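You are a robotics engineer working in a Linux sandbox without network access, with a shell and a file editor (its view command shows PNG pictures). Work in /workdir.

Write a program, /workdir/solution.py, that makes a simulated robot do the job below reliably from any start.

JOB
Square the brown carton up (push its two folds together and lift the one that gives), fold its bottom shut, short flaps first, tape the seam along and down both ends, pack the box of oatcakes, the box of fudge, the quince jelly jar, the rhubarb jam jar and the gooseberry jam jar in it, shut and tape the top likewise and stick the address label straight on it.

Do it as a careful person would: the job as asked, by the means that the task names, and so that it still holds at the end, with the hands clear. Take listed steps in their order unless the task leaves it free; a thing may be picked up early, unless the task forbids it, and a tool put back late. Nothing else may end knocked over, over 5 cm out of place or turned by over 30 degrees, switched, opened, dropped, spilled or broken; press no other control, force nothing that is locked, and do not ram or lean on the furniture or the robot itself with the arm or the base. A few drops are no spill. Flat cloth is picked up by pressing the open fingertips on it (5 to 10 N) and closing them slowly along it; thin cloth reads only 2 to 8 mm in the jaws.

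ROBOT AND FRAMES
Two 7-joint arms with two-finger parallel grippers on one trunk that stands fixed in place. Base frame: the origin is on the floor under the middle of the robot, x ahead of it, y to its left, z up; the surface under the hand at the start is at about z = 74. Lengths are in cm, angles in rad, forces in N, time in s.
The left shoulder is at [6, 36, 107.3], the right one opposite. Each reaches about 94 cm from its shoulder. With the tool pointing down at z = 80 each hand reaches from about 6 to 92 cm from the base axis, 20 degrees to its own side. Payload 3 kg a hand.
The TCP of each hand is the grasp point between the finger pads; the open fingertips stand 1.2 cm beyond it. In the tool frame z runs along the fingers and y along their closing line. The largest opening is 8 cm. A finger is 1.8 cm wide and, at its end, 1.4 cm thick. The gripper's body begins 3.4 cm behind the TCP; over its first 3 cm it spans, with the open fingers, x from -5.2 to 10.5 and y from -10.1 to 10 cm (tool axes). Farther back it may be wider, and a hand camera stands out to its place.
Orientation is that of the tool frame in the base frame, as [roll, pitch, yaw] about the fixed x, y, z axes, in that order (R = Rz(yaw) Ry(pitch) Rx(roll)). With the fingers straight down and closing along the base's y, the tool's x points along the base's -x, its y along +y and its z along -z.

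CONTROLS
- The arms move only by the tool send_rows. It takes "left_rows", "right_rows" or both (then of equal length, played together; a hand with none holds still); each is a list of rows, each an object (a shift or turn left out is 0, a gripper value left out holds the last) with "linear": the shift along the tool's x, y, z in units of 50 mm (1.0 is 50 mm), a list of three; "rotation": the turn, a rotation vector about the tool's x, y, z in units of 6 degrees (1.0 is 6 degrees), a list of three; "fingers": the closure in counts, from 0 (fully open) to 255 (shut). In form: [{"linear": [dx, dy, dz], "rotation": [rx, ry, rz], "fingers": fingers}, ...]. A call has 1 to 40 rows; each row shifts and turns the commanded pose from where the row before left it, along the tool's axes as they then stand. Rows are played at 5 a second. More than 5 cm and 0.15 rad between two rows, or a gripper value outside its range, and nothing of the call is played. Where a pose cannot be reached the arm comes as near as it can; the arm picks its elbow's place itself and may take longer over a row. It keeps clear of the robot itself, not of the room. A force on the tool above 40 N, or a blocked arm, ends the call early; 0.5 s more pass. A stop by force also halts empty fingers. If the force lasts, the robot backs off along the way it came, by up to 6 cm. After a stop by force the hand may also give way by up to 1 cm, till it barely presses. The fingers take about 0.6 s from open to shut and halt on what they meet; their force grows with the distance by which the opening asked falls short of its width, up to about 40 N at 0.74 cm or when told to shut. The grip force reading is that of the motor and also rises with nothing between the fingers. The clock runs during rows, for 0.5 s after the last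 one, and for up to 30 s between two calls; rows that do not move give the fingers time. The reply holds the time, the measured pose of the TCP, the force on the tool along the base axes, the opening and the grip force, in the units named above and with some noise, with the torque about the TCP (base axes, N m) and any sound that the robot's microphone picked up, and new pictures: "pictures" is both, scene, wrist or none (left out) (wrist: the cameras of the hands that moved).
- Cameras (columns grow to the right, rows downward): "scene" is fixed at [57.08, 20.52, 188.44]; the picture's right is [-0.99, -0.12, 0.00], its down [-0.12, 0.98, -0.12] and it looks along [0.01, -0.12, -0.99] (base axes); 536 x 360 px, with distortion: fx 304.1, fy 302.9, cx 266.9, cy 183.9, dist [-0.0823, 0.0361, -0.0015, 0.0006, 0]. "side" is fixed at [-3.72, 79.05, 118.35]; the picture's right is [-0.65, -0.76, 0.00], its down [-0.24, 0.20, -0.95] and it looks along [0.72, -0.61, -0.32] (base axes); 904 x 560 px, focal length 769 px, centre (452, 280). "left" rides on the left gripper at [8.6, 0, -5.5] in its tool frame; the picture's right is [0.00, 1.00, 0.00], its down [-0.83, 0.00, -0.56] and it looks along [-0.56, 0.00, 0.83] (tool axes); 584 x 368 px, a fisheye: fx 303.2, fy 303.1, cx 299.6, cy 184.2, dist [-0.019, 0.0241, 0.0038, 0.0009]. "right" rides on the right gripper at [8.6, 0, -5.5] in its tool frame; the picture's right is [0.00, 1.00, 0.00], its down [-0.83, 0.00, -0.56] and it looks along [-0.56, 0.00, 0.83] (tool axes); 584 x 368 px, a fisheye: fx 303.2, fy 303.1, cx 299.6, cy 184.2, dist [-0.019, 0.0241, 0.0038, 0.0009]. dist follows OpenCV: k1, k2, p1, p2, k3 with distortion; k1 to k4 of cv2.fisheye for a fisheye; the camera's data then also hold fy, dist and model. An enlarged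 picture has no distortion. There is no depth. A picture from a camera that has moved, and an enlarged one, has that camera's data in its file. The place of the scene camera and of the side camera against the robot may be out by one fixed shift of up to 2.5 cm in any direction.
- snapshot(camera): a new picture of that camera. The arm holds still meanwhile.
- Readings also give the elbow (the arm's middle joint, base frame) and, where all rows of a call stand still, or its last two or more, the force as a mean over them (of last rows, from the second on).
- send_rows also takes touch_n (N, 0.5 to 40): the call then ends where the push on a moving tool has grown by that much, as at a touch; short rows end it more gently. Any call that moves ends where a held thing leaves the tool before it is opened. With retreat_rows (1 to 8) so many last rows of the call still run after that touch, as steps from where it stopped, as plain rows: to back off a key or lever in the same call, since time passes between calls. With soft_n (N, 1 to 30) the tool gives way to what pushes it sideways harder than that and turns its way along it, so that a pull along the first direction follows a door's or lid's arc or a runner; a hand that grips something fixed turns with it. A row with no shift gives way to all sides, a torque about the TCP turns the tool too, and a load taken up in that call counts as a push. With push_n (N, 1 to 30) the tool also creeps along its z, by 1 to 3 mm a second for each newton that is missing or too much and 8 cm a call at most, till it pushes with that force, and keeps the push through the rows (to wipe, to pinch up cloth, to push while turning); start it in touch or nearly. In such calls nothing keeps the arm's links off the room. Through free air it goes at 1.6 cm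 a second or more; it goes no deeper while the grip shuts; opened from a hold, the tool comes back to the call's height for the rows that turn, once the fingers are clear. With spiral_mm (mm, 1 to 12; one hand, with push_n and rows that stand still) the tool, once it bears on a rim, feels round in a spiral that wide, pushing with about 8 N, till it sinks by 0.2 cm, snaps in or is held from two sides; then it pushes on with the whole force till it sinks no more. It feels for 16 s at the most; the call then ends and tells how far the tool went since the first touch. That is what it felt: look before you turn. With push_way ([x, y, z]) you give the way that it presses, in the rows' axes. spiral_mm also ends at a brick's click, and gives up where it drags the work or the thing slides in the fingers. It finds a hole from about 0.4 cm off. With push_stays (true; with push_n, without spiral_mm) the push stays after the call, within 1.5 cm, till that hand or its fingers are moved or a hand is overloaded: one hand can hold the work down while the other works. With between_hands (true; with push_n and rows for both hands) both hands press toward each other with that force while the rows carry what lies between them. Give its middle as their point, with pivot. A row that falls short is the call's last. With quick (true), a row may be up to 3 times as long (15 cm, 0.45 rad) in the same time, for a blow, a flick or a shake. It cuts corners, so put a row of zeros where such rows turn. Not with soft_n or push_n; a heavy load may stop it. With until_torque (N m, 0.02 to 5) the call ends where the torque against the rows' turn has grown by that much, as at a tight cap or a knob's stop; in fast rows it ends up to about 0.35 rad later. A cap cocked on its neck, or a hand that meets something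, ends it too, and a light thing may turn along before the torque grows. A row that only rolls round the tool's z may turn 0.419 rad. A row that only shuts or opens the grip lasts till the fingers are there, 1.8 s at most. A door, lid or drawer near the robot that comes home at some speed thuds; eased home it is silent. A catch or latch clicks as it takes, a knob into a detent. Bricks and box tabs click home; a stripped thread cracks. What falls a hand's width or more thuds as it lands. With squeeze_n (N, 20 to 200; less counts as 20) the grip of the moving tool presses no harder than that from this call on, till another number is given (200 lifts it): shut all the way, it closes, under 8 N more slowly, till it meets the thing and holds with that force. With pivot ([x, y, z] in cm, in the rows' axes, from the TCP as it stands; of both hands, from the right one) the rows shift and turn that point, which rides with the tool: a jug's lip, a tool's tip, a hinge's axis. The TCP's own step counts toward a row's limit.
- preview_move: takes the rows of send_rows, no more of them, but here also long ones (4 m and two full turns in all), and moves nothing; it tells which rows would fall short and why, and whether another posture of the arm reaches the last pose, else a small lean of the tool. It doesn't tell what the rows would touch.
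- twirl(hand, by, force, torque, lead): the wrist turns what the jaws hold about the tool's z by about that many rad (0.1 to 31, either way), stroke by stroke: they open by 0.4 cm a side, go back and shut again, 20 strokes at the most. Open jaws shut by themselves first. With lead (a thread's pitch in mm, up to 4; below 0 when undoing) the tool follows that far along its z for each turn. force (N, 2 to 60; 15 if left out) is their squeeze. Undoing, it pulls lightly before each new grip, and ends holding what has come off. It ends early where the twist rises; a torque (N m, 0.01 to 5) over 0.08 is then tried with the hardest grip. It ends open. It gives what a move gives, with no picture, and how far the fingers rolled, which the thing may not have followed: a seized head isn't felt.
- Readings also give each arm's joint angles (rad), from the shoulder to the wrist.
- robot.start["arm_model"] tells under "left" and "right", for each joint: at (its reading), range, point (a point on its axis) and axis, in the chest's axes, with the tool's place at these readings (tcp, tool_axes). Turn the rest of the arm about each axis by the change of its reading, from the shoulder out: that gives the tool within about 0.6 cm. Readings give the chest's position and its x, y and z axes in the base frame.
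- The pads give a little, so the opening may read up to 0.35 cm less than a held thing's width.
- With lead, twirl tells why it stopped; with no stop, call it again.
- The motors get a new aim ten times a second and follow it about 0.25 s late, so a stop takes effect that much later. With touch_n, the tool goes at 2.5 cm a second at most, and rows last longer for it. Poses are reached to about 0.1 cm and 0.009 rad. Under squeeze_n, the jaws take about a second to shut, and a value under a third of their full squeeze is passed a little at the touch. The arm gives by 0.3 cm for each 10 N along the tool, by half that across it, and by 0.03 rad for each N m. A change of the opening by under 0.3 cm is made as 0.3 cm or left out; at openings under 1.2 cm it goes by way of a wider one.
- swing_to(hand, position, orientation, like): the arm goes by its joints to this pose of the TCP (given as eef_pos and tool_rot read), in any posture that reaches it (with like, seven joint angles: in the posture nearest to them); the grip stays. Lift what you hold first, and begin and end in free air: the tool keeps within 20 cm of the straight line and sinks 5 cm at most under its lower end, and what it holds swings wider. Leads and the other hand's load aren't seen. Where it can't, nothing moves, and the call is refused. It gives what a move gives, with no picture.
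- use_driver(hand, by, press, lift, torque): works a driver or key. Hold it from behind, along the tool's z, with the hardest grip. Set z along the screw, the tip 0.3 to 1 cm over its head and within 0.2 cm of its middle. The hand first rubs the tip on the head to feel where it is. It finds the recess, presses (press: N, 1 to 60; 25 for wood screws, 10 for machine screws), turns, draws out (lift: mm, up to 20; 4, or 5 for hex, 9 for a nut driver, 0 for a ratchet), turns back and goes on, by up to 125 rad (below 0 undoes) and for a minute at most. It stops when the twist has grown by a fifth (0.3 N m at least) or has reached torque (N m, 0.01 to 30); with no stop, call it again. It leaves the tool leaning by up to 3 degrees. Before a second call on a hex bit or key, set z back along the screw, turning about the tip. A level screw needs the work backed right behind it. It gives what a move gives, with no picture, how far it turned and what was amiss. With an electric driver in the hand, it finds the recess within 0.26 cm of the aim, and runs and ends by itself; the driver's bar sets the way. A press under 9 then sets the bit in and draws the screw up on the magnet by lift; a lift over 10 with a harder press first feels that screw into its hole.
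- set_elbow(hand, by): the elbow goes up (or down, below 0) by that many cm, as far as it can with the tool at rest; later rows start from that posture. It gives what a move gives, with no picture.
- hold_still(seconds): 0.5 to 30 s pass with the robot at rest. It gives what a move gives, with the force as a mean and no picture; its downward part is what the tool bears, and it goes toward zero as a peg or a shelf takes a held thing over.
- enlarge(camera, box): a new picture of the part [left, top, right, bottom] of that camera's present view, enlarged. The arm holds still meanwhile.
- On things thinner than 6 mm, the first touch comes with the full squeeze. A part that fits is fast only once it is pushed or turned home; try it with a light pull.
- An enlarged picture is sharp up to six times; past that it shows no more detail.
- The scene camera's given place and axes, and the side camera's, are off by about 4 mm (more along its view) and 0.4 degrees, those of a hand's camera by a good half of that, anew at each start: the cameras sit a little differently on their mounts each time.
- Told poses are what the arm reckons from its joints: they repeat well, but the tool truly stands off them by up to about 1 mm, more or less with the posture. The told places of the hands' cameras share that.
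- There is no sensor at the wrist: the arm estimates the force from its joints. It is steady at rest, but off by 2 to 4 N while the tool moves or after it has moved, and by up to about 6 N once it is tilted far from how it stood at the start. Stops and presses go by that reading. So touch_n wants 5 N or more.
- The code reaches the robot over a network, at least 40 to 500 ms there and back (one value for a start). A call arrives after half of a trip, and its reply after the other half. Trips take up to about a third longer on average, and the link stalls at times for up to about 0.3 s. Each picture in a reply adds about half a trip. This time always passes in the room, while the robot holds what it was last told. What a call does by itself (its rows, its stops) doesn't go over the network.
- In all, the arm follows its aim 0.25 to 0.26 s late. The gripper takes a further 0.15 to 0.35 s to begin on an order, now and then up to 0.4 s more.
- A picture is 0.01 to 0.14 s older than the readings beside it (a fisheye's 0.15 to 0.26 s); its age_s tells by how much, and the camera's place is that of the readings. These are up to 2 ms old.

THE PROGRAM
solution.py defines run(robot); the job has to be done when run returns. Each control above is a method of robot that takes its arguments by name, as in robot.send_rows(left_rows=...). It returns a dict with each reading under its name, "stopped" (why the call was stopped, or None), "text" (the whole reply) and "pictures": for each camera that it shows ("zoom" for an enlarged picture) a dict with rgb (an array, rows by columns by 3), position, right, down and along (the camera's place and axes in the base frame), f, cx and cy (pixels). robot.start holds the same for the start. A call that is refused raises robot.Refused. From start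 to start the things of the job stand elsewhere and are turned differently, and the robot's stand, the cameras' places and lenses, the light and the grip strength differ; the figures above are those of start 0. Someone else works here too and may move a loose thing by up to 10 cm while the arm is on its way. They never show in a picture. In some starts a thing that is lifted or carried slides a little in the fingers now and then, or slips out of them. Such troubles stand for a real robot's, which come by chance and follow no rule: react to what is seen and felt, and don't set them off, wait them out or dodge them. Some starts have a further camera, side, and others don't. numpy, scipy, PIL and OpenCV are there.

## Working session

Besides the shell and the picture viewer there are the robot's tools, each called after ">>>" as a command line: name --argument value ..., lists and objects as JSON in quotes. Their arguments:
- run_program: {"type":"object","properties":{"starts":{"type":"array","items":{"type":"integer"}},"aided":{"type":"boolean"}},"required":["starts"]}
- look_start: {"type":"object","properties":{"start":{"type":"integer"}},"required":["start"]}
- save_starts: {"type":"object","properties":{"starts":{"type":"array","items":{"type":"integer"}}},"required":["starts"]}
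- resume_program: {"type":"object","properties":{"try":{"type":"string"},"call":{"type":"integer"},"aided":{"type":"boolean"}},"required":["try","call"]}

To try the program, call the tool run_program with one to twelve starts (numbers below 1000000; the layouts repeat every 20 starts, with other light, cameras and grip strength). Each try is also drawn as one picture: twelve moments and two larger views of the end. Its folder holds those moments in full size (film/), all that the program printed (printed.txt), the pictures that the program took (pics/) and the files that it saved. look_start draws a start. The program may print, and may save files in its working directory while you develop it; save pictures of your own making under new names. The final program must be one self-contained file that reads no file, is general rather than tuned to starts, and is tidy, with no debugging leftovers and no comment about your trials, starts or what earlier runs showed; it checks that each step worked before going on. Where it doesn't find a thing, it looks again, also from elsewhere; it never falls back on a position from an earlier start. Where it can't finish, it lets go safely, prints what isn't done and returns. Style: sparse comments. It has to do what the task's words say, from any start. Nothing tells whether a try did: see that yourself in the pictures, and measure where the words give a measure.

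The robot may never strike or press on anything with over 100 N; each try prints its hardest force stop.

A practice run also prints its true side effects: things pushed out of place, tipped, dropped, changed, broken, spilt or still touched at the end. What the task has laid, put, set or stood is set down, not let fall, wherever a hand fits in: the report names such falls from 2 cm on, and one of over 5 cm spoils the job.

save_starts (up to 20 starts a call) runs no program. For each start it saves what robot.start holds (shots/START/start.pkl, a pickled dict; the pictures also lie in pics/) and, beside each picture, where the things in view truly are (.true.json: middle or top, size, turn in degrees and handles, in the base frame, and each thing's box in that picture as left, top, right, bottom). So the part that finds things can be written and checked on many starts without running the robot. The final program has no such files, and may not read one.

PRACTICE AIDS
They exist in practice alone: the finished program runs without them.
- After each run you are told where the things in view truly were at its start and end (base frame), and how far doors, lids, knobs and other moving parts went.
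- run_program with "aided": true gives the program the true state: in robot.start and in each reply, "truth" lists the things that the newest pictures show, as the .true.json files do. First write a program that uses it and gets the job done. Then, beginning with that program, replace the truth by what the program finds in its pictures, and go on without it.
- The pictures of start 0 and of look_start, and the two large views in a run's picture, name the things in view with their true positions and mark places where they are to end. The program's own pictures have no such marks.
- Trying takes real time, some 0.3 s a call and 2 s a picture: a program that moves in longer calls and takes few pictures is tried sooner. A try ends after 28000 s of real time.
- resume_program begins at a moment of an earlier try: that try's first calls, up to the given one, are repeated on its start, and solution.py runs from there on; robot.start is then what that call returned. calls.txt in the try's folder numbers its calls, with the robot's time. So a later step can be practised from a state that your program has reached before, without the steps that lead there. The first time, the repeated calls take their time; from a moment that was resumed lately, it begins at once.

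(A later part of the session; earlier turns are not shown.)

```bash
cd /workdir && wc -l src/*.py && ls runs | tail -15
```

```text
  226 src/core.py
  989 src/job.py
  413 src/sight.py
 1628 total
069_start48
070_start30
071_start30
072_start41
073_start41
074_start50
074_start51
074_start52
074_start53
074_start54
074_start55
074_start56
074_start57
074_start58
074_start59
```

```bash
cd /workdir && cat src/core.py
```

```text
"""Erect, tape, pack, close and label a carton with two arms. Lengths in cm, angles in degrees."""
import math
from collections import Counter
from contextlib import suppress
from itertools import product

import cv2
import numpy as np
from scipy.spatial.transform import Rotation

X, Y, Z = np.eye(3)
SIDE = {"left": 1, "right": -1}
TABLE = 74.0
OPEN, SHUT = 8.0, 0.0
DESCENT = 2.2  # per row at most, which keeps an unforeseen contact mild


class Trouble(Exception):
    """A step did not work."""


class Slip(Trouble):
    """The held thing left the fingers."""


def vec(*values):
    return np.array(values, float)


def unit(v):
    return np.asarray(v, float) / np.linalg.norm(v)


def sin(angle):
    return math.sin(math.radians(angle))


def cos(angle):
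    return math.cos(math.radians(angle))


def way(heading):
    return vec(cos(heading), sin(heading), 0)


def heading_of(axes):
    return math.degrees(math.atan2(axes[1, 0], axes[0, 0]))


def wrap(angle, period=360):
    return (angle + period / 2) % period - period / 2


def turned(vector):
    return Rotation.from_rotvec(vector).as_matrix()


def rotvec(matrix):
    return Rotation.from_matrix(matrix).as_rotvec()


def rot(axis, angle):
    return turned(unit(axis) * math.radians(angle))


def frame(z, x):
    z = unit(z)
    x = unit(x - z * (x @ z))
    return np.column_stack([x, np.cross(z, x), z])


def leaning(out, tilt=0.0):
    """Tool axes: fingers down, camera towards `out`, the wrist leaning that way by `tilt`."""
    return frame(-Z * cos(tilt) - out * sin(tilt), out * cos(tilt) - Z * sin(tilt))


def placed(point, axes, spot, opening=None):
    """The pose that puts `spot` (tool frame) at `point`."""
    return point - axes @ spot, axes, opening


class Chain:
    """Kinematics of one arm, used to choose postures that are far from the joint limits."""

    def __init__(self, model, chest):
        self.rest = vec(*model["at"])
        self.low, self.high = np.array(model["range"]).T
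        self.points = np.array(model["point"]) + chest
        self.axes = np.array([unit(a) for a in model["axis"]])
        self.tcp = vec(*model["tcp"]) + chest
        u, _, v = np.linalg.svd(np.array(model["tool_axes"]).T)
        self.tool = u @ v
        self.skew = [np.cross(np.eye(3), a) for a in self.axes]

    def forward(self, q):
        turn, shift = np.eye(3), np.zeros(3)
        points, axes = np.empty((7, 3)), np.empty((7, 3))
        for i, (angle, k) in enumerate(zip(q - self.rest, self.skew)):
            points[i], axes[i] = turn @ self.points[i] + shift, turn @ self.axes[i]
            turn = turn @ (np.eye(3) + math.sin(angle) * k + (1 - math.cos(angle)) * k @ k)
            shift = points[i] - turn @ self.points[i]
        return turn @ self.tcp + shift, turn @ self.tool, points, axes

    def solve(self, position, axes, q):
        middle, half = (self.low + self.high) / 2, (self.high - self.low) / 2
        for i in range(60):
            p, r, points, joints = self.forward(q)
            miss = np.r_[(position - p) / 30, rotvec(axes @ r.T)]
            jacobian = np.r_[np.cross(joints, p - points).T / 30, joints.T]
            inverse = jacobian.T @ np.linalg.inv(jacobian @ jacobian.T + 1e-3 * np.eye(6))
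            change = inverse @ miss
            if i < 48:
                strain = ((q - middle) / half) ** 5
                strain[2] += 0.15 * q[2]
                change -= 0.5 * (np.eye(7) - inverse @ jacobian) @ strain
            q = np.clip(q + change * min(1, 0.4 / (np.abs(change).max() + 1e-9)), self.low, self.high)
        return 100 * np.abs(miss).max() + (((q - middle) / half) ** 6).sum() / 6 + 0.075 * q[2] ** 2, q

    def posture(self, position, axes):
        """How strained the arm is in a pose, and its elbow-up joint angles there."""
        wrist = position - 21 * axes[:, 2] - self.points[0]
        azimuth = math.atan2(wrist[1], wrist[0]) * np.sign(self.axes[0][2])
        seeds = [vec(azimuth, 0.2, 0, 2.2, j5, 1.0, j7) for j5, j7 in ((0, 0.5), (0, -2), (1.5, -1), (-1.5, -1))]
        return min((self.solve(position, axes, q) for q in seeds), key=lambda found: found[0])


class Arms:
    """The robot's controls in terms of poses: (position, tool axes, opening or None)."""

    def __init__(self, robot):
        self.robot = robot
        self.state = robot.start
        self.heard = Counter()
        self.chains = {h: Chain(robot.start["arm_model"][h], vec(*robot.start["chest position"])) for h in SIDE}
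        self.aim = {h: self.pose(h) for h in SIDE}

    def pose(self, hand):
        axes = Rotation.from_euler("xyz", self.state[hand + "_tool_rot"]).as_matrix()
        return vec(*self.state[hand + "_eef_pos"]), axes

    def force(self, hand):
        return vec(*self.state[hand + "_ft_force"])

    def width(self, hand):
        return self.state[hand + "_width"]

    def note(self, reply):
        self.state = reply
        for line in reply["text"].splitlines():
            if line.startswith("heard:"):
                self.heard.update(line[6:].replace(",", " ").split())
        return reply

    @staticmethod
    def trouble(reply):
        return (Slip if "left the tool" in reply["stopped"] else Trouble)(reply["stopped"])

    def astray(self, hand):
        (position, axes), (aimed, aimed_axes) = self.pose(hand), self.aim[hand]
        return np.linalg.norm(position - aimed) > 2.2 or np.linalg.norm(rotvec(axes.T @ aimed_axes)) > 0.15

    def rows(self, paths, step, turn):
        rows, trail = {h: [] for h in paths}, {h: [self.aim[h]] for h in paths}
        for poses in zip(*paths.values()):
            count = 1
            for hand, (position, axes, _) in zip(paths, poses):
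                p, r = trail[hand][-1]
                need = max(np.linalg.norm(position - p) / step, (p - position)[2] / DESCENT, np.linalg.norm(rotvec(r.T @ axes)) / turn)
                count = max(count, math.ceil(need - 1e-6))
            for hand, (position, axes, opening) in zip(paths, poses):
                p, r = trail[hand][-1]
                shift, twist = (position - p) / count, rotvec(r.T @ axes) / count
                for _ in range(count):
                    row = {"linear": list(r.T @ shift / 5), "rotation": list(twist / math.radians(6))}
                    if opening is not None:
                        row["fingers"] = int(round(255 * (1 - min(max(opening, 0), OPEN) / OPEN)))
                    p, r = p + shift, r @ turned(twist)
                    rows[hand].append(row)
                    trail[hand].append((p, r))
        return rows, trail

    def move(self, paths, step=3.5, turn=0.14, **options):
        """Go straight through the poses given for each hand. True if a touch ended the move."""
        rows, trail = self.rows(paths, step, turn)
        total = len(next(iter(rows.values())))
        for first in range(0, total, 40):
            reply = self.note(self.robot.send_rows(**{h + "_rows": rows[h][first:first + 40] for h in rows}, **options))
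            if reply["stopped"]:
                for hand in paths:
                    self.aim[hand] = self.pose(hand)
                if "touch_n" in options and not any(w in reply["stopped"] for w in ("passed its limit", "left the tool")):
                    return True
                raise self.trouble(reply)
            for hand in paths:
                self.aim[hand] = trail[hand][min(first + 40, total)]
            if any(self.astray(hand) for hand in paths):
                self.aim.update({hand: self.pose(hand) for hand in paths})
                raise Trouble("a hand did not get where it was sent")
        return False

    def go(self, hand, *poses, **options):
        return self.move({hand: poses}, **options)

    def shifted(self, hand, shift, opening=None):
        return self.aim[hand][0] + shift, self.aim[hand][1], opening

    def grip(self, hand, opening, **options):
        self.go(hand, *[self.shifted(hand, 0, opening)] * 2, **options)
        return self.width(hand)

    def swing(self, hand, pose):
        """A move through free air that also resets the arm's posture; by rows where the arm finds no such way."""
        position, axes = pose[:2]
        target = {"position": list(position), "orientation": list(Rotation.from_matrix(axes).as_euler("xyz")),
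                  "like": list(self.chains[hand].posture(position, axes)[1])}
        for share in (0.25, 0.35, 0.5, 1):
            try:
                reply = self.note(self.robot.swing_to(hand=hand, **target))
            except self.robot.Refused:
                p, r = self.aim[hand]
                self.go(hand, (p + (position - p) * share, r @ turned(rotvec(r.T @ axes) * share), None))
                continue
            self.aim[hand] = self.pose(hand)
            if reply["stopped"]:
                raise self.trouble(reply)
            return
```

```bash
cd /workdir && sed -n 1,480p src/job.py
```

```text
# Points of the hand, in the tool frame.
TIP = vec(0, 0, 1.2)
BLOCK = vec(-5.25, 0, -4.6)
FINGER = 0.9
HAND = join(block((-1.2, -5.5, -3.4), (1.2, 5.5, 1.2)), block((-5.3, -10.2, -12), (3.3, 10.2, -3.4)),
            block((3, -2.5, -10), (11.5, 2.5, -5)), drum(6, -28, -12))
HAND_POINTS = np.array([(x, y, z) for x0, x1, width, z in ((0, 0, 4.4, 0.6), (-3, 3, 10.2, -3.4), (-5.3, -5.3, 3, -4.6), (6, 11.5, 2.5, -5),
                                                          (-4, 4, 10.2, -9), (-6, 6, 6, -15), (-6, 6, 6, -22))
                        for x in np.linspace(x0, x1, 3) for y in np.linspace(-width, width, 9)])

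# Height of the long flaps' hinges when the carton stands bottom up, and upright.
BOTTOM_UP, UPRIGHT = 90.7, 83.8

# The tape gun's grip and roller, about the middle of its roll on the table.
GUN_GRIP = vec(-7.7, -2.6, 4.25)
GUN_ROLLER = vec(10.45, -6.1, 2.9)
GUN_NOSE = drum(1.3, 0, 5.4, *GUN_ROLLER[:2])[0]
HANDLE_END = vec(-17.3, -2.7, 2.9)
GUN_BODY = np.r_[drum(5.4, 0, 5.4)[0], GUN_NOSE, np.linspace((-19, -2.7, 2.9), (-6, -2.7, 2.9), 6)]
FEEDER = block((-5.7, -6, 0), (8.5, 6, 0))


def rectangle(x0, x1, y0, y1):
    """Points along its sides."""
    return np.array([(x, y, 0) for x in np.linspace(x0, x1, int((x1 - x0) / 2) + 2)
                     for y in np.linspace(y0, y1, int((y1 - y0) / 2) + 2) if x in (x0, x1) or y in (y0, y1)])


class Job:
    def __init__(self, robot):
        self.arms = Arms(robot)
        self.cast, self.mount = {}, {h: np.zeros(3) for h in SIDE}
        self.edge = self.to_any = self.to_tall = self.to_roll = None
        self.centre, self.heading, self.corner, self.spot = np.zeros(3), 0.0, 2.0, None
        self.items = the_items()
        self.gun = self.gun_home = self.gripped = self.hold = self.taping = self.label = None
        self.put_back = {}
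        self.gun_away = self.laid = self.label_held = self.label_laid = False

    # The carton's frame: x along the seam away from the robot, y to the left, z as in the base.

    @property
    def along(self):
        return way(self.heading)

    @property
    def left(self):
        return way(self.heading + 90)

    def at(self, x, y, z):
        return self.centre + self.along * x + self.left * y + Z * z

    def out(self, hand):
        return self.left * SIDE[hand]

    def ready(self, *hands, side=13.0, height=114.0, tilt=12.0):
        """Rise, and take up a fresh posture from which the camera sees the carton."""
        arms = self.arms
        low = [h for h in hands if arms.aim[h][0][2] < 105]
        if low:
            arms.move({h: [arms.shifted(h, Z * (106 - arms.aim[h][0][2]))] for h in low})
        for hand in hands:
            arms.swing(hand, (self.at(0, side * SIDE[hand], height), leaning(self.out(hand), tilt)))

    def aside(self, hand, side=24):
        self.arms.go(hand, (self.at(0, side * SIDE[hand], 112), leaning(self.out(hand), 20), None))

    def both(self, pose, values, **options):
        return self.arms.move({h: [pose(h, *np.atleast_1d(v)) for v in values] for h in SIDE}, **options)

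    def release(self, hand, opening):
        self.put_back.pop(hand, None)
        self.arms.grip(hand, opening)

    def lower_and_release(self, hand):
        arms = self.arms
        arms.go(hand, arms.shifted(hand, X * max(self.edge + 8 - arms.aim[hand][0][0], 0)), step=2)
        arms.go(hand, arms.shifted(hand, Z * (TABLE + 2 - arms.aim[hand][0][2])), step=1.0, touch_n=7)
        self.release(hand, arms.width(hand) + 2.5)

    def holds(self, hand):
        return hand in self.put_back and self.arms.note(self.arms.robot.hold_still(seconds=2))[hand + "_width"] > 0.12

    def let_go(self):
        """Set down what the hands hold and take them up out of the way."""
        arms = self.arms
        for hand in ("right", "left"):
            with suppress(Trouble):
                if self.holds(hand):
                    self.put_back[hand]()
            with suppress(Trouble):
                if self.holds(hand):
                    self.lower_and_release(hand)
            self.put_back.pop(hand, None)
            with suppress(Trouble):
                position, axes = arms.aim[hand]
                if position[2] < 104:
                    back = position - axes[:, 2] * 5
                    arms.go(hand, (back, axes, None), (vec(*back[:2], max(back[2], 106)), axes, None), step=2.5)

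    def persist(self, step, tries=7):
        """Each step starts by looking, so it can be tried again from whatever state it left."""
        for _ in range(tries - 1):
            try:
                return step()
            except Trouble:
                self.let_go()
        return step()

    # Looking.

    def look(self, *hands, fingers=False):
        views = []
        for hand in hands:
            picture = dict(self.arms.robot.snapshot(camera=hand)["pictures"][hand])
            picture["position"] = vec(*picture["position"]) + self.arms.pose(hand)[1] @ self.mount[hand]
            if hand not in self.cast:
                self.cast[hand] = table_cast(picture)
            views.append(View(picture, self.cast[hand], fingers))
            position, axes = self.arms.pose("left" if hand == "right" else "right")
            views[-1].hide(HAND @ axes.T + position)
        return views

    def survey(self):
        arms = self.arms

        def lookout(hand, x, y):
            return vec(x, y * SIDE[hand], 118), leaning(-X, -15), OPEN
        arms.move({h: [arms.shifted(h, Z * 8 - X * 2, OPEN)] for h in SIDE})
        for hand in ("right", "left"):
            arms.swing(hand, lookout(hand, 42, 24))
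        self.edge = table_edge(self.look(*SIDE))
        for x, y in ((19, 24), (14, 34), (25, 18)):
            arms.move({h: [lookout(h, self.edge + x, y)] for h in SIDE})
            views = self.look(*SIDE)
            on_table = (MAP[..., 0] > self.edge) & (MAP[..., 0] < self.edge + 55)
            flat = find_flat(views, on_table)
            if flat is None:
                continue
            left = MAP[..., 1] > flat.values[1]
            gun, label = find_gun(views[1:], on_table & ~left), find_label(views[1:], on_table & ~left)
            items = [item.find(views[:1], on_table & left) for item in self.items]
            if gun and label and all(items):
                break
        else:
            raise Trouble("not all things were found")
        self.place_carton(flat.values)
        self.gun, self.label = gun.values, label.values
        for item, found in zip(self.items, items):
            item.pose = found.values[:3]
        taken, tall = occupied(views, self.edge, flat.shape(*flat.values))
        tall |= footprint(join(posed(FEEDER, *self.label), *[posed(i.shape(2.4), *i.pose) for i in self.items]))
        self.to_any, self.to_tall = distances(taken | tall), distances(tall)
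        self.to_roll = distances(tall | footprint(posed(drum(5.4, 0, 0), *self.gun)))

    def calibrate(self):
        """Two looks from opposite sides show how far each hand's camera sits off its told place."""
        jar = min((i for i in self.items if not i.length), key=lambda i: i.pose[0])
        things = {"left": (jar.pose, 60, jar.find), "right": (self.gun, 175, find_gun)}
        seen = {h: [] for h in SIDE}
        for turn in (0, 180):
            for hand, (pose, heading, find) in things.items():
                self.arms.swing(hand, (vec(*pose[:2], 104), leaning(way(heading + turn))))
                seen[hand].append(find(self.look(hand), within(pose, 4)))
        for hand, (first, second) in seen.items():
            if first and second and np.linalg.norm((second.values - first.values)[:2]) < 1.8:
                self.mount[hand] = leaning(way(things[hand][1])).T @ vec(*(second.values - first.values)[:2] / 2, 0)

    def place_carton(self, values):
        self.centre, self.heading = vec(*values[:2], 0), values[2]

    def fit_carton(self, views, shape, forms, spreads, wide):
        shifts = np.arange(-12, 13, 3) if wide else [0]
        turns = range(-75, 91, 15) if wide else [0]
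        guesses = [(self.centre[0] + dx, self.centre[1] + dy, self.heading + turn, *form)
                   for dx in shifts for dy in shifts for turn in turns for form in forms]
        return Fit(views, View.card, lambda x, y, heading, *form: posed(shape(*form), x, y, heading),
                   guesses, (1, 1, 4, *spreads), (0, 10, 5, 2) if wide else (10, 5, 2),
                   vec(0, 0, 0, *[2 / s ** 1.3 for s in spreads]))

    def see(self, *states, hands=tuple(SIDE)):
        """Find the carton. A state is a shape, likely values of it and their spreads; the best one and its values are returned."""
        views = self.look(*hands)
        for wide in (False, True):
            fits = [self.fit_carton(views, *state, wide) for state in states]
            best = max(fits, key=lambda fit: fit.merit)
            if best.around < (0.45 if best.bare < 0.02 else 0.12) and best.bare < 0.08:
                self.place_carton(best.values)
                return fits.index(best), best.values[3:]
        raise Trouble("the carton is not as it should be")

    def lying(self):
        return lying_shape, [[self.corner]], [4]

    def standing(self, level, *forms):
        """A form gives the angles of the upper flaps: short and long, or far, left, near and right."""
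        def shape(corner, *flaps):
            return carton_shape(corner, flaps, STRAIGHT if level == BOTTOM_UP else CLOSED) + Z * (level - 4.8)
        return shape, [(self.corner, *np.resize(form, 4)) for form in forms], [4, 12, 8, 12, 8]

    def see_flaps(self, level, *forms, hands=tuple(SIDE)):
        self.corner, *flaps = self.see(self.standing(level, *forms), hands=hands)[1]
        return flaps

    # Squaring up.

    def room_to_square(self):
        """The nearest pose of the flat carton that leaves room for both hands beside its folds."""
        carton = rectangle(-11.8, 11.8, -17, 17)
        parts = [(self.to_any, np.r_[carton, rectangle(-4, 4, -19.5, 19.5)]),
                 (self.to_tall, np.r_[rectangle(-12, 12, 17, 25), rectangle(-2.5, 2.5, 17, 32)]),
                 (self.to_roll, np.r_[rectangle(-10.4, 10.4, -22, -17), rectangle(-2.5, 2.5, -30, -17)])]
        shifts = np.array([(x, y, 0) for x in range(-20, 9) for y in range(-15, 16)], float)
        spots = self.centre + shifts
        plans = []
        for heading in [*range(-30, 6, 5), min(max(self.heading, -30), 5)]:
            turn = heading - self.heading
            room = [lookup(layer, spots[:, None] + posed(points, 0, 0, heading)).min(1) for layer, points in parts]
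            room += [lookup(self.to_any, self.centre + shifts[:, None] * t + posed(carton, 0, 0, self.heading + turn * t)).min(1) + 1.5
                     for t in (0.3, 0.65)]
            room.append(spots[:, 0] + posed(rectangle(-4.8, 4.8, -3, 17), 0, 0, heading)[:, 0].min() - self.edge - 1)
            room.append(np.linalg.norm(spots - way(heading + 90) * 21.5 - (6, -36, 0), axis=1) - 26)
            reach = np.maximum(np.abs(spots[:, 0] - 7 * sin(heading) - 50) - 12, 0)
            merit = np.minimum(np.min(room, 0), 2.4) - 0.2 * reach - 0.02 * np.linalg.norm(shifts, axis=1) - 0.01 * abs(heading + 5)
            plans.append((merit.max(), *spots[merit.argmax(), :2], heading))
        return vec(*max(plans)[1:])

    def slide_flat(self, target):
        start = vec(*self.centre[:2], self.heading)

        def press(hand, share, height):
            pose = start + (target - start) * share
            out = way(pose[2] + 90 * SIDE[hand])
            return placed(vec(*pose[:2], TABLE + 1.1 - 0.13 * SIDE[hand] + height) + out * 7, leaning(out), TIP, OPEN)
        self.both(press, [(0, 12), (0, 1)])
        self.both(press, [(0, -0.25)], step=0.5)
        self.both(press, [(t, -0.25) for t in np.linspace(0, 1, 7)], step=0.8, turn=0.05)
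        self.both(press, [(1, 1), (1, 12)])
        self.place_carton(target)

    def push_folds(self):
        """The left fold is held while the right one is pushed towards it and lifted, and then bent over to stay."""
        arms = self.arms
        base = self.centre + self.left * 7 * cos(self.corner)

        def finger(hand, y, z, tilt):
            return placed(base + self.left * y + Z * (TABLE + z), leaning(self.out(hand), tilt), TIP - X * FINGER, 4.9)

        def push(hand, angle, clear=0, rise=0):
            if hand == "left":
                return finger(hand, 10 + clear - np.interp(angle, [8, 30, 70], [0.7, 0.5, 0.2]),
                              np.interp(angle, [15, 60], [0.3, 0.9]) + rise, np.interp(angle, [15, 60], [7, 28]))
            radius = 14 - np.interp(angle, [8, 30, 71, 85, 90, 120], [0.7, 0.5, 0.5, 0.9, 0.8, 0.1])
            return finger(hand, -10 - radius * cos(angle) - clear, np.interp(angle, [90, 120], [0.38, 0.58]) + radius * sin(angle) + rise, 7)
        start = max(self.corner, 2)
        self.both(push, [(start, -3, 13), (start, 2, 4), (start, 2, 1.5)])
        self.both(push, [(start, 2, 0), (start, 0, 0)], step=0.4)
        self.both(push, np.linspace(start, 85, 13)[1:], step=0.6)
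        arms.go("left", push("left", 85, 1.2, 0.2), finger("left", 12, 12, 25), finger("left", 25, 22, 15), step=2)
        arms.go("right", *[push("right", a) for a in (94, 102, 110, 120, 130, 135)], step=0.7)
        arms.go("right", *[push("right", a, 0, 0.2) for a in (125, 110, 100)], push("right", 100, 0, 8), step=1.0)
        self.corner = 83
        self.centre = base - self.left * 7 * cos(self.corner)

    def square_up(self):
        for _ in range(6):
            flat = self.corner < 20
            self.ready(*SIDE, **(dict(side=11, height=108, tilt=-5) if flat else {}))
            self.corner, = self.see((lying_shape, [[self.corner], [2], [45], [83]], [4]))[1]
            if self.corner > 72:
                return
            target = self.room_to_square()
            if self.corner < 12 and np.abs((target - (*self.centre[:2], self.heading)) * (1, 1, 0.3)).max() > 1.2:
                self.slide_flat(target)
            else:
                self.push_folds()
        raise Trouble("the carton does not open")

    def work_spot(self):
        spots = np.array([(x, y, 0) for x in np.arange(self.edge + 11.5, self.edge + 25, 0.5) for y in range(-10, 20)])
        parts = [(self.to_any, rectangle(-11, 15, -9, 9)), (self.to_roll, rectangle(-10, 9, -18.5, 18.5))]
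        room = [lookup(layer, spots[:, None] + points).min(1) for layer, points in parts]
        room += [np.hypot(spots[:, 0] - 33.3, spots[:, 1] + 14) - 23.5, spots[:, 0] - 44]
        return spots[np.argmax(-np.exp(-np.array(room) / 1.5).sum(0) - 0.002 * np.abs(spots[:, 0] - 55))]

    def pinch_flap(self):
        if not 0.15 < self.arms.grip("right", SHUT) < 0.6:
            self.arms.grip("right", 4.2)
            raise Trouble("the flap was missed")
        self.put_back["right"] = lambda: self.lower_and_release("right")

    def tip_up(self):
        """Lift the lying carton by a bottom flap and stand it on its top flaps."""
        arms = self.arms
        grip = vec(-9.3, -7 * cos(self.corner), 7 * sin(self.corner) + 0.17)

        def hold(middle, heading, pitch, back=0, opening=None):
            turn = rot(Z, heading) @ rot(Y, pitch)
            return middle + turn @ (grip - X * back), turn @ frame(X, -Y), opening
        middle, heading, spot = self.at(0, 0, TABLE + 0.35 + 7 * sin(self.corner)), self.heading, self.spot
        self.aside("left", 30)
        arms.swing("right", hold(middle + Z * 18, heading, 35, 5))
        arms.go("right", hold(middle + Z * 8, heading, 0, 5.5, 4.2), hold(middle, heading, 0, 5.5, 4.2))
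        arms.go("right", hold(middle, heading, 0, 0, 4.2), step=1.5)
        self.pinch_flap()
        high = middle + Z * 8
        arms.go("right", hold(high, heading, 0), step=2)
        arms.go("right", *[hold(high + (spot + Z * 89.5 - high) * t, heading, 90 * t) for t in np.linspace(0, 1, 13)[1:]],
                *[hold(spot + Z * 89.5, h, 90) for h in np.linspace(heading, -90, 9)[1:]], hold(spot + Z * 87, -90, 90), step=2)
        arms.go("right", hold(spot + Z * 85.85, -90, 90), step=0.5)
        self.release("right", 4.2)
        arms.go("right", arms.shifted("right", Z * 8))
        self.centre, self.heading = spot, 0.0

    def carry_to_spot(self, level):
        """Move the standing carton by its right long flap. True if that was needed."""
        arms = self.arms
        if np.linalg.norm(self.centre - self.spot) < 2.5 and abs(self.heading) < 7:
            return False
        grip = vec(-7 * cos(self.corner), -7 * sin(self.corner) - 0.17, level + 4.8)

        def hold(share, height, opening=None):
            heading = self.heading * (1 - share)
            middle = self.centre + (self.spot - self.centre) * share
            return middle + rot(Z, heading) @ grip + Z * height, leaning(-way(heading)), opening
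        self.aside("left", 30)
        arms.swing("right", hold(0, 14))
        arms.go("right", hold(0, 5, 4.2))
        arms.go("right", hold(0, 0, 4.2), step=1.5)
        self.pinch_flap()
        arms.go("right", *[hold(share, 2) for share in np.linspace(0, 1, 9)], step=1.5)
        arms.go("right", hold(1, 0), step=0.5)
        self.release("right", 4.2)
        arms.go("right", hold(1, 8))
        self.centre, self.heading = self.spot, 0.0
        return True

    def stand_bottom_up(self):
        self.spot = self.work_spot()
        for _ in range(4):
            self.ready(*SIDE)
            stands, (self.corner, *_) = self.see(self.lying(), self.standing(BOTTOM_UP, (0, 0)))
            if not stands:
                self.tip_up()
            elif not self.carry_to_spot(BOTTOM_UP):
                return
        raise Trouble("the carton does not stay on end")

    # Flaps. An angle is 0 when the flap stands in line with its wall and 90 when it is shut.

    @staticmethod
    def flap_axes(out, angle):
        """Directions from the hinge to the free edge, and out of the flap's outer face."""
        return Z * cos(angle) - out * sin(angle), out * cos(angle) + Z * sin(angle)

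    def edge_press(self, hinge, out, angle, tilt, depth, axes=None, opening=4.2):
        """The rubber ends of the fingers bear on the free edge, which keeps the light carton from sliding."""
        up, face = self.flap_axes(out, angle)
        axes = leaning(out, tilt) if axes is None else axes
        half = FINGER if opening else 1.4
        lateral = out * cos(tilt) - Z * sin(tilt)
        if angle + tilt <= 90:
            return placed(hinge + up * (7 - depth) + face * 0.35 - lateral * 0.17, axes, TIP, opening)
        return placed(hinge + up * (7.17 - depth - half) + face * 0.35 - lateral * half, axes, TIP, opening)

    def face_push(self, hinge, out, angle, tilt):
        up, face = self.flap_axes(out, angle)
        return placed(hinge + up * 5.6 + face * (0.35 + FINGER * abs(cos(angle + tilt))), leaning(out, tilt), TIP, 4.2)

    def crease_short_flap(self, level, end, start):
        """Bend it well past shut, so that it springs back only halfway."""
        arms = self.arms
        axes = leaning(self.left)

        def press(angle, depth):
            return self.edge_press(self.at(10 * end, 2, level - 0.35), self.along * end, angle, 0, depth, axes, SHUT)
        angles = [start] + [a for a in (4, 8, 14, 20, 28, 36, 45, 55, 65, 78, 90, 98, 106) if a > start]
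        arms.go("left", press(start, -4), press(start, -1))
        arms.go("left", *[press(a, np.interp(a, [20, 60], [0.35, 0.1])) for a in angles], step=0.6)
        arms.go("left", *[press(a, 0) for a in (95, 80, 65, 50, 35)], (self.at(5 * end, 2, level + 12), axes, None), step=1.5)

    def fold_long_flaps(self, level, start):
        """The left hand keeps the short flaps down until the right flap lies on them; the right hand keeps that one down."""
        arms = self.arms
        axes = leaning(self.left)

        def fold(hand, angles):
            hinge, out = self.at(-4 * SIDE[hand], 7 * SIDE[hand], level), self.out(hand)
            if abs(start[hand]) > 20:
                return [self.face_push(hinge, out, a, np.interp(a, [-60, 20], [35, 45])) for a in angles]
            return [self.edge_press(hinge, out, a, np.interp(a, [0, 37], [23, 45]), 0.45) for a in angles]

        def begin(hand, last):
            out = self.out(hand)
            if abs(start[hand]) > 20:
                first = fold(hand, [min(max(start[hand] - 15, -85), last)])[0]
                arms.go(hand, (first[0] + out * 4 + Z * 10, *first[1:]), (first[0] + out * 3.5, *first[1:]))
                arms.go(hand, *fold(hand, np.linspace(min(max(start[hand] - 15, -85), last), last, 14)), step=1.0)
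            else:
                angles = np.linspace(start[hand] * (abs(start[hand]) > 7), last, 9)
                first = fold(hand, angles)[0]
                arms.go(hand, (first[0] + Z * 5, *first[1:]), (first[0] + Z * 1.4, *first[1:]))
                arms.go(hand, *fold(hand, angles), step=0.6)

        def pin(x, y, height, heading, tilt=45):
            return self.pin(self.at(x, y, level + 0.35 + height), heading, tilt, 4.2)

        if max(start.values()) < 25:
            arms.go("left", (self.at(0, 3.7, level + 12), axes, OPEN), (self.at(0, 3.7, level + 7), axes, OPEN))
            arms.go("left", (self.at(0, 3.7, level + 1.1), axes, OPEN), step=1.5)
            begin("right", 41)
            arms.go("left", (self.at(0, 3.9, level + 5), axes, OPEN), (self.at(0, 4.2, level + 9.5), axes, OPEN),
                    (self.at(0, 10, level + 13), axes, 4.2), step=2)
        else:
            begin("right", 41)
        arms.go("right", *fold("right", [48, 55, 65, 75, 85]), pin(4, -1.7, -0.5, -90), step=0.8)
        begin("left", 52)
        arms.go("left", *fold("left", [65, 75, 82]), pin(-4, 2.3, 0.6, 90), pin(-4, 2.3, 0.6, 90, 20), step=0.8)
        self.hold_seam(level)
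        arms.go("right", pin(4, -3, 2, -90), pin(4, -12, 12, -90), step=2)

    def hold_seam(self, level):
        """The left hand on the seam's near end, one finger on each long flap."""
        def pin(height):
            return self.pin(self.at(-4.8, 0.5, level + 0.35 + height), 130, 15, 4.2)
        self.arms.go("left", pin(0.6), pin(-0.3), step=0.4, turn=0.09)
        self.arms.go("left", pin(-0.7), step=0.2)

    def pin(self, point, heading, tilt, opening):
        """The lower edges of the slanted fingertips at `point`."""
        return placed(point, leaning(way(self.heading + heading), tilt), TIP + X * FINGER, opening)

    def shut(self, level):
        """Ends with the left hand holding the flaps down."""
        open_ = -72 if level == UPRIGHT else 0
        forms = [(0, open_), (55, open_), (55, open_, 55, 45), (55, 45), (90, 90)]
        for _ in range(3):
            self.ready(*SIDE)
            far, left, near, right = self.see_flaps(level, *forms)
            self.aside("right")
            if max(left, right) > 25 or min(far, near) > 35:
                break
            for end, angle in ((-1, near), (1, far)):
                if angle <= 35:
                    self.crease_short_flap(level, end, angle * (abs(angle) > 8))
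        else:
            raise Trouble("the short flaps do not stay bent")
        if min(left, right) > 72:
            self.arms.go("left", *[self.pin(self.at(-4.8, 0.5, level + z), 130, 15, 4.2) for z in (12, 2)])
            self.hold_seam(level)
        else:
            self.fold_long_flaps(level, {"left": left, "right": right})
        self.check_shut(level)

    def check_shut(self, level):
        self.ready("right", side=20, height=110)
        if min(self.see_flaps(level, (90, 90), (55, 45), (55, 45, 55, 90), hands=["right"])[1::2]) < 68:
            raise Trouble("the flaps sprang open")

    # Tape.

    @staticmethod
    def gun_grip(pose, height=0.0, opening=None):
        return posed(GUN_GRIP, *pose, TABLE + height), leaning(-way(pose[2])), opening

    def gun_axes(self, lean):
        """Nose down, the handle leaning towards the robot."""
        return rot(self.left, -lean) @ np.column_stack([-Z, self.along, -self.left])

    def holding(self, roller, axes, hold=None):
        """The hand's pose for a pose of the gun; the hold is the hand's pose on the gun."""
        point, hand = hold or self.hold
        return placed(roller, axes @ hand, hand.T @ (GUN_ROLLER - point))

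    def gun_arc(self, pose, first, last):
        """The hand's way from the lying gun to the hanging one. A weak grip lets it sag, so its nose starts on the table."""
        flat = rot(Z, pose[2])
        turn, twist = rotvec(self.gun_axes(10) @ flat.T), rotvec(last[1] @ first[1].T)
        poses = []
        for share in np.linspace(0, 1, 17):
```

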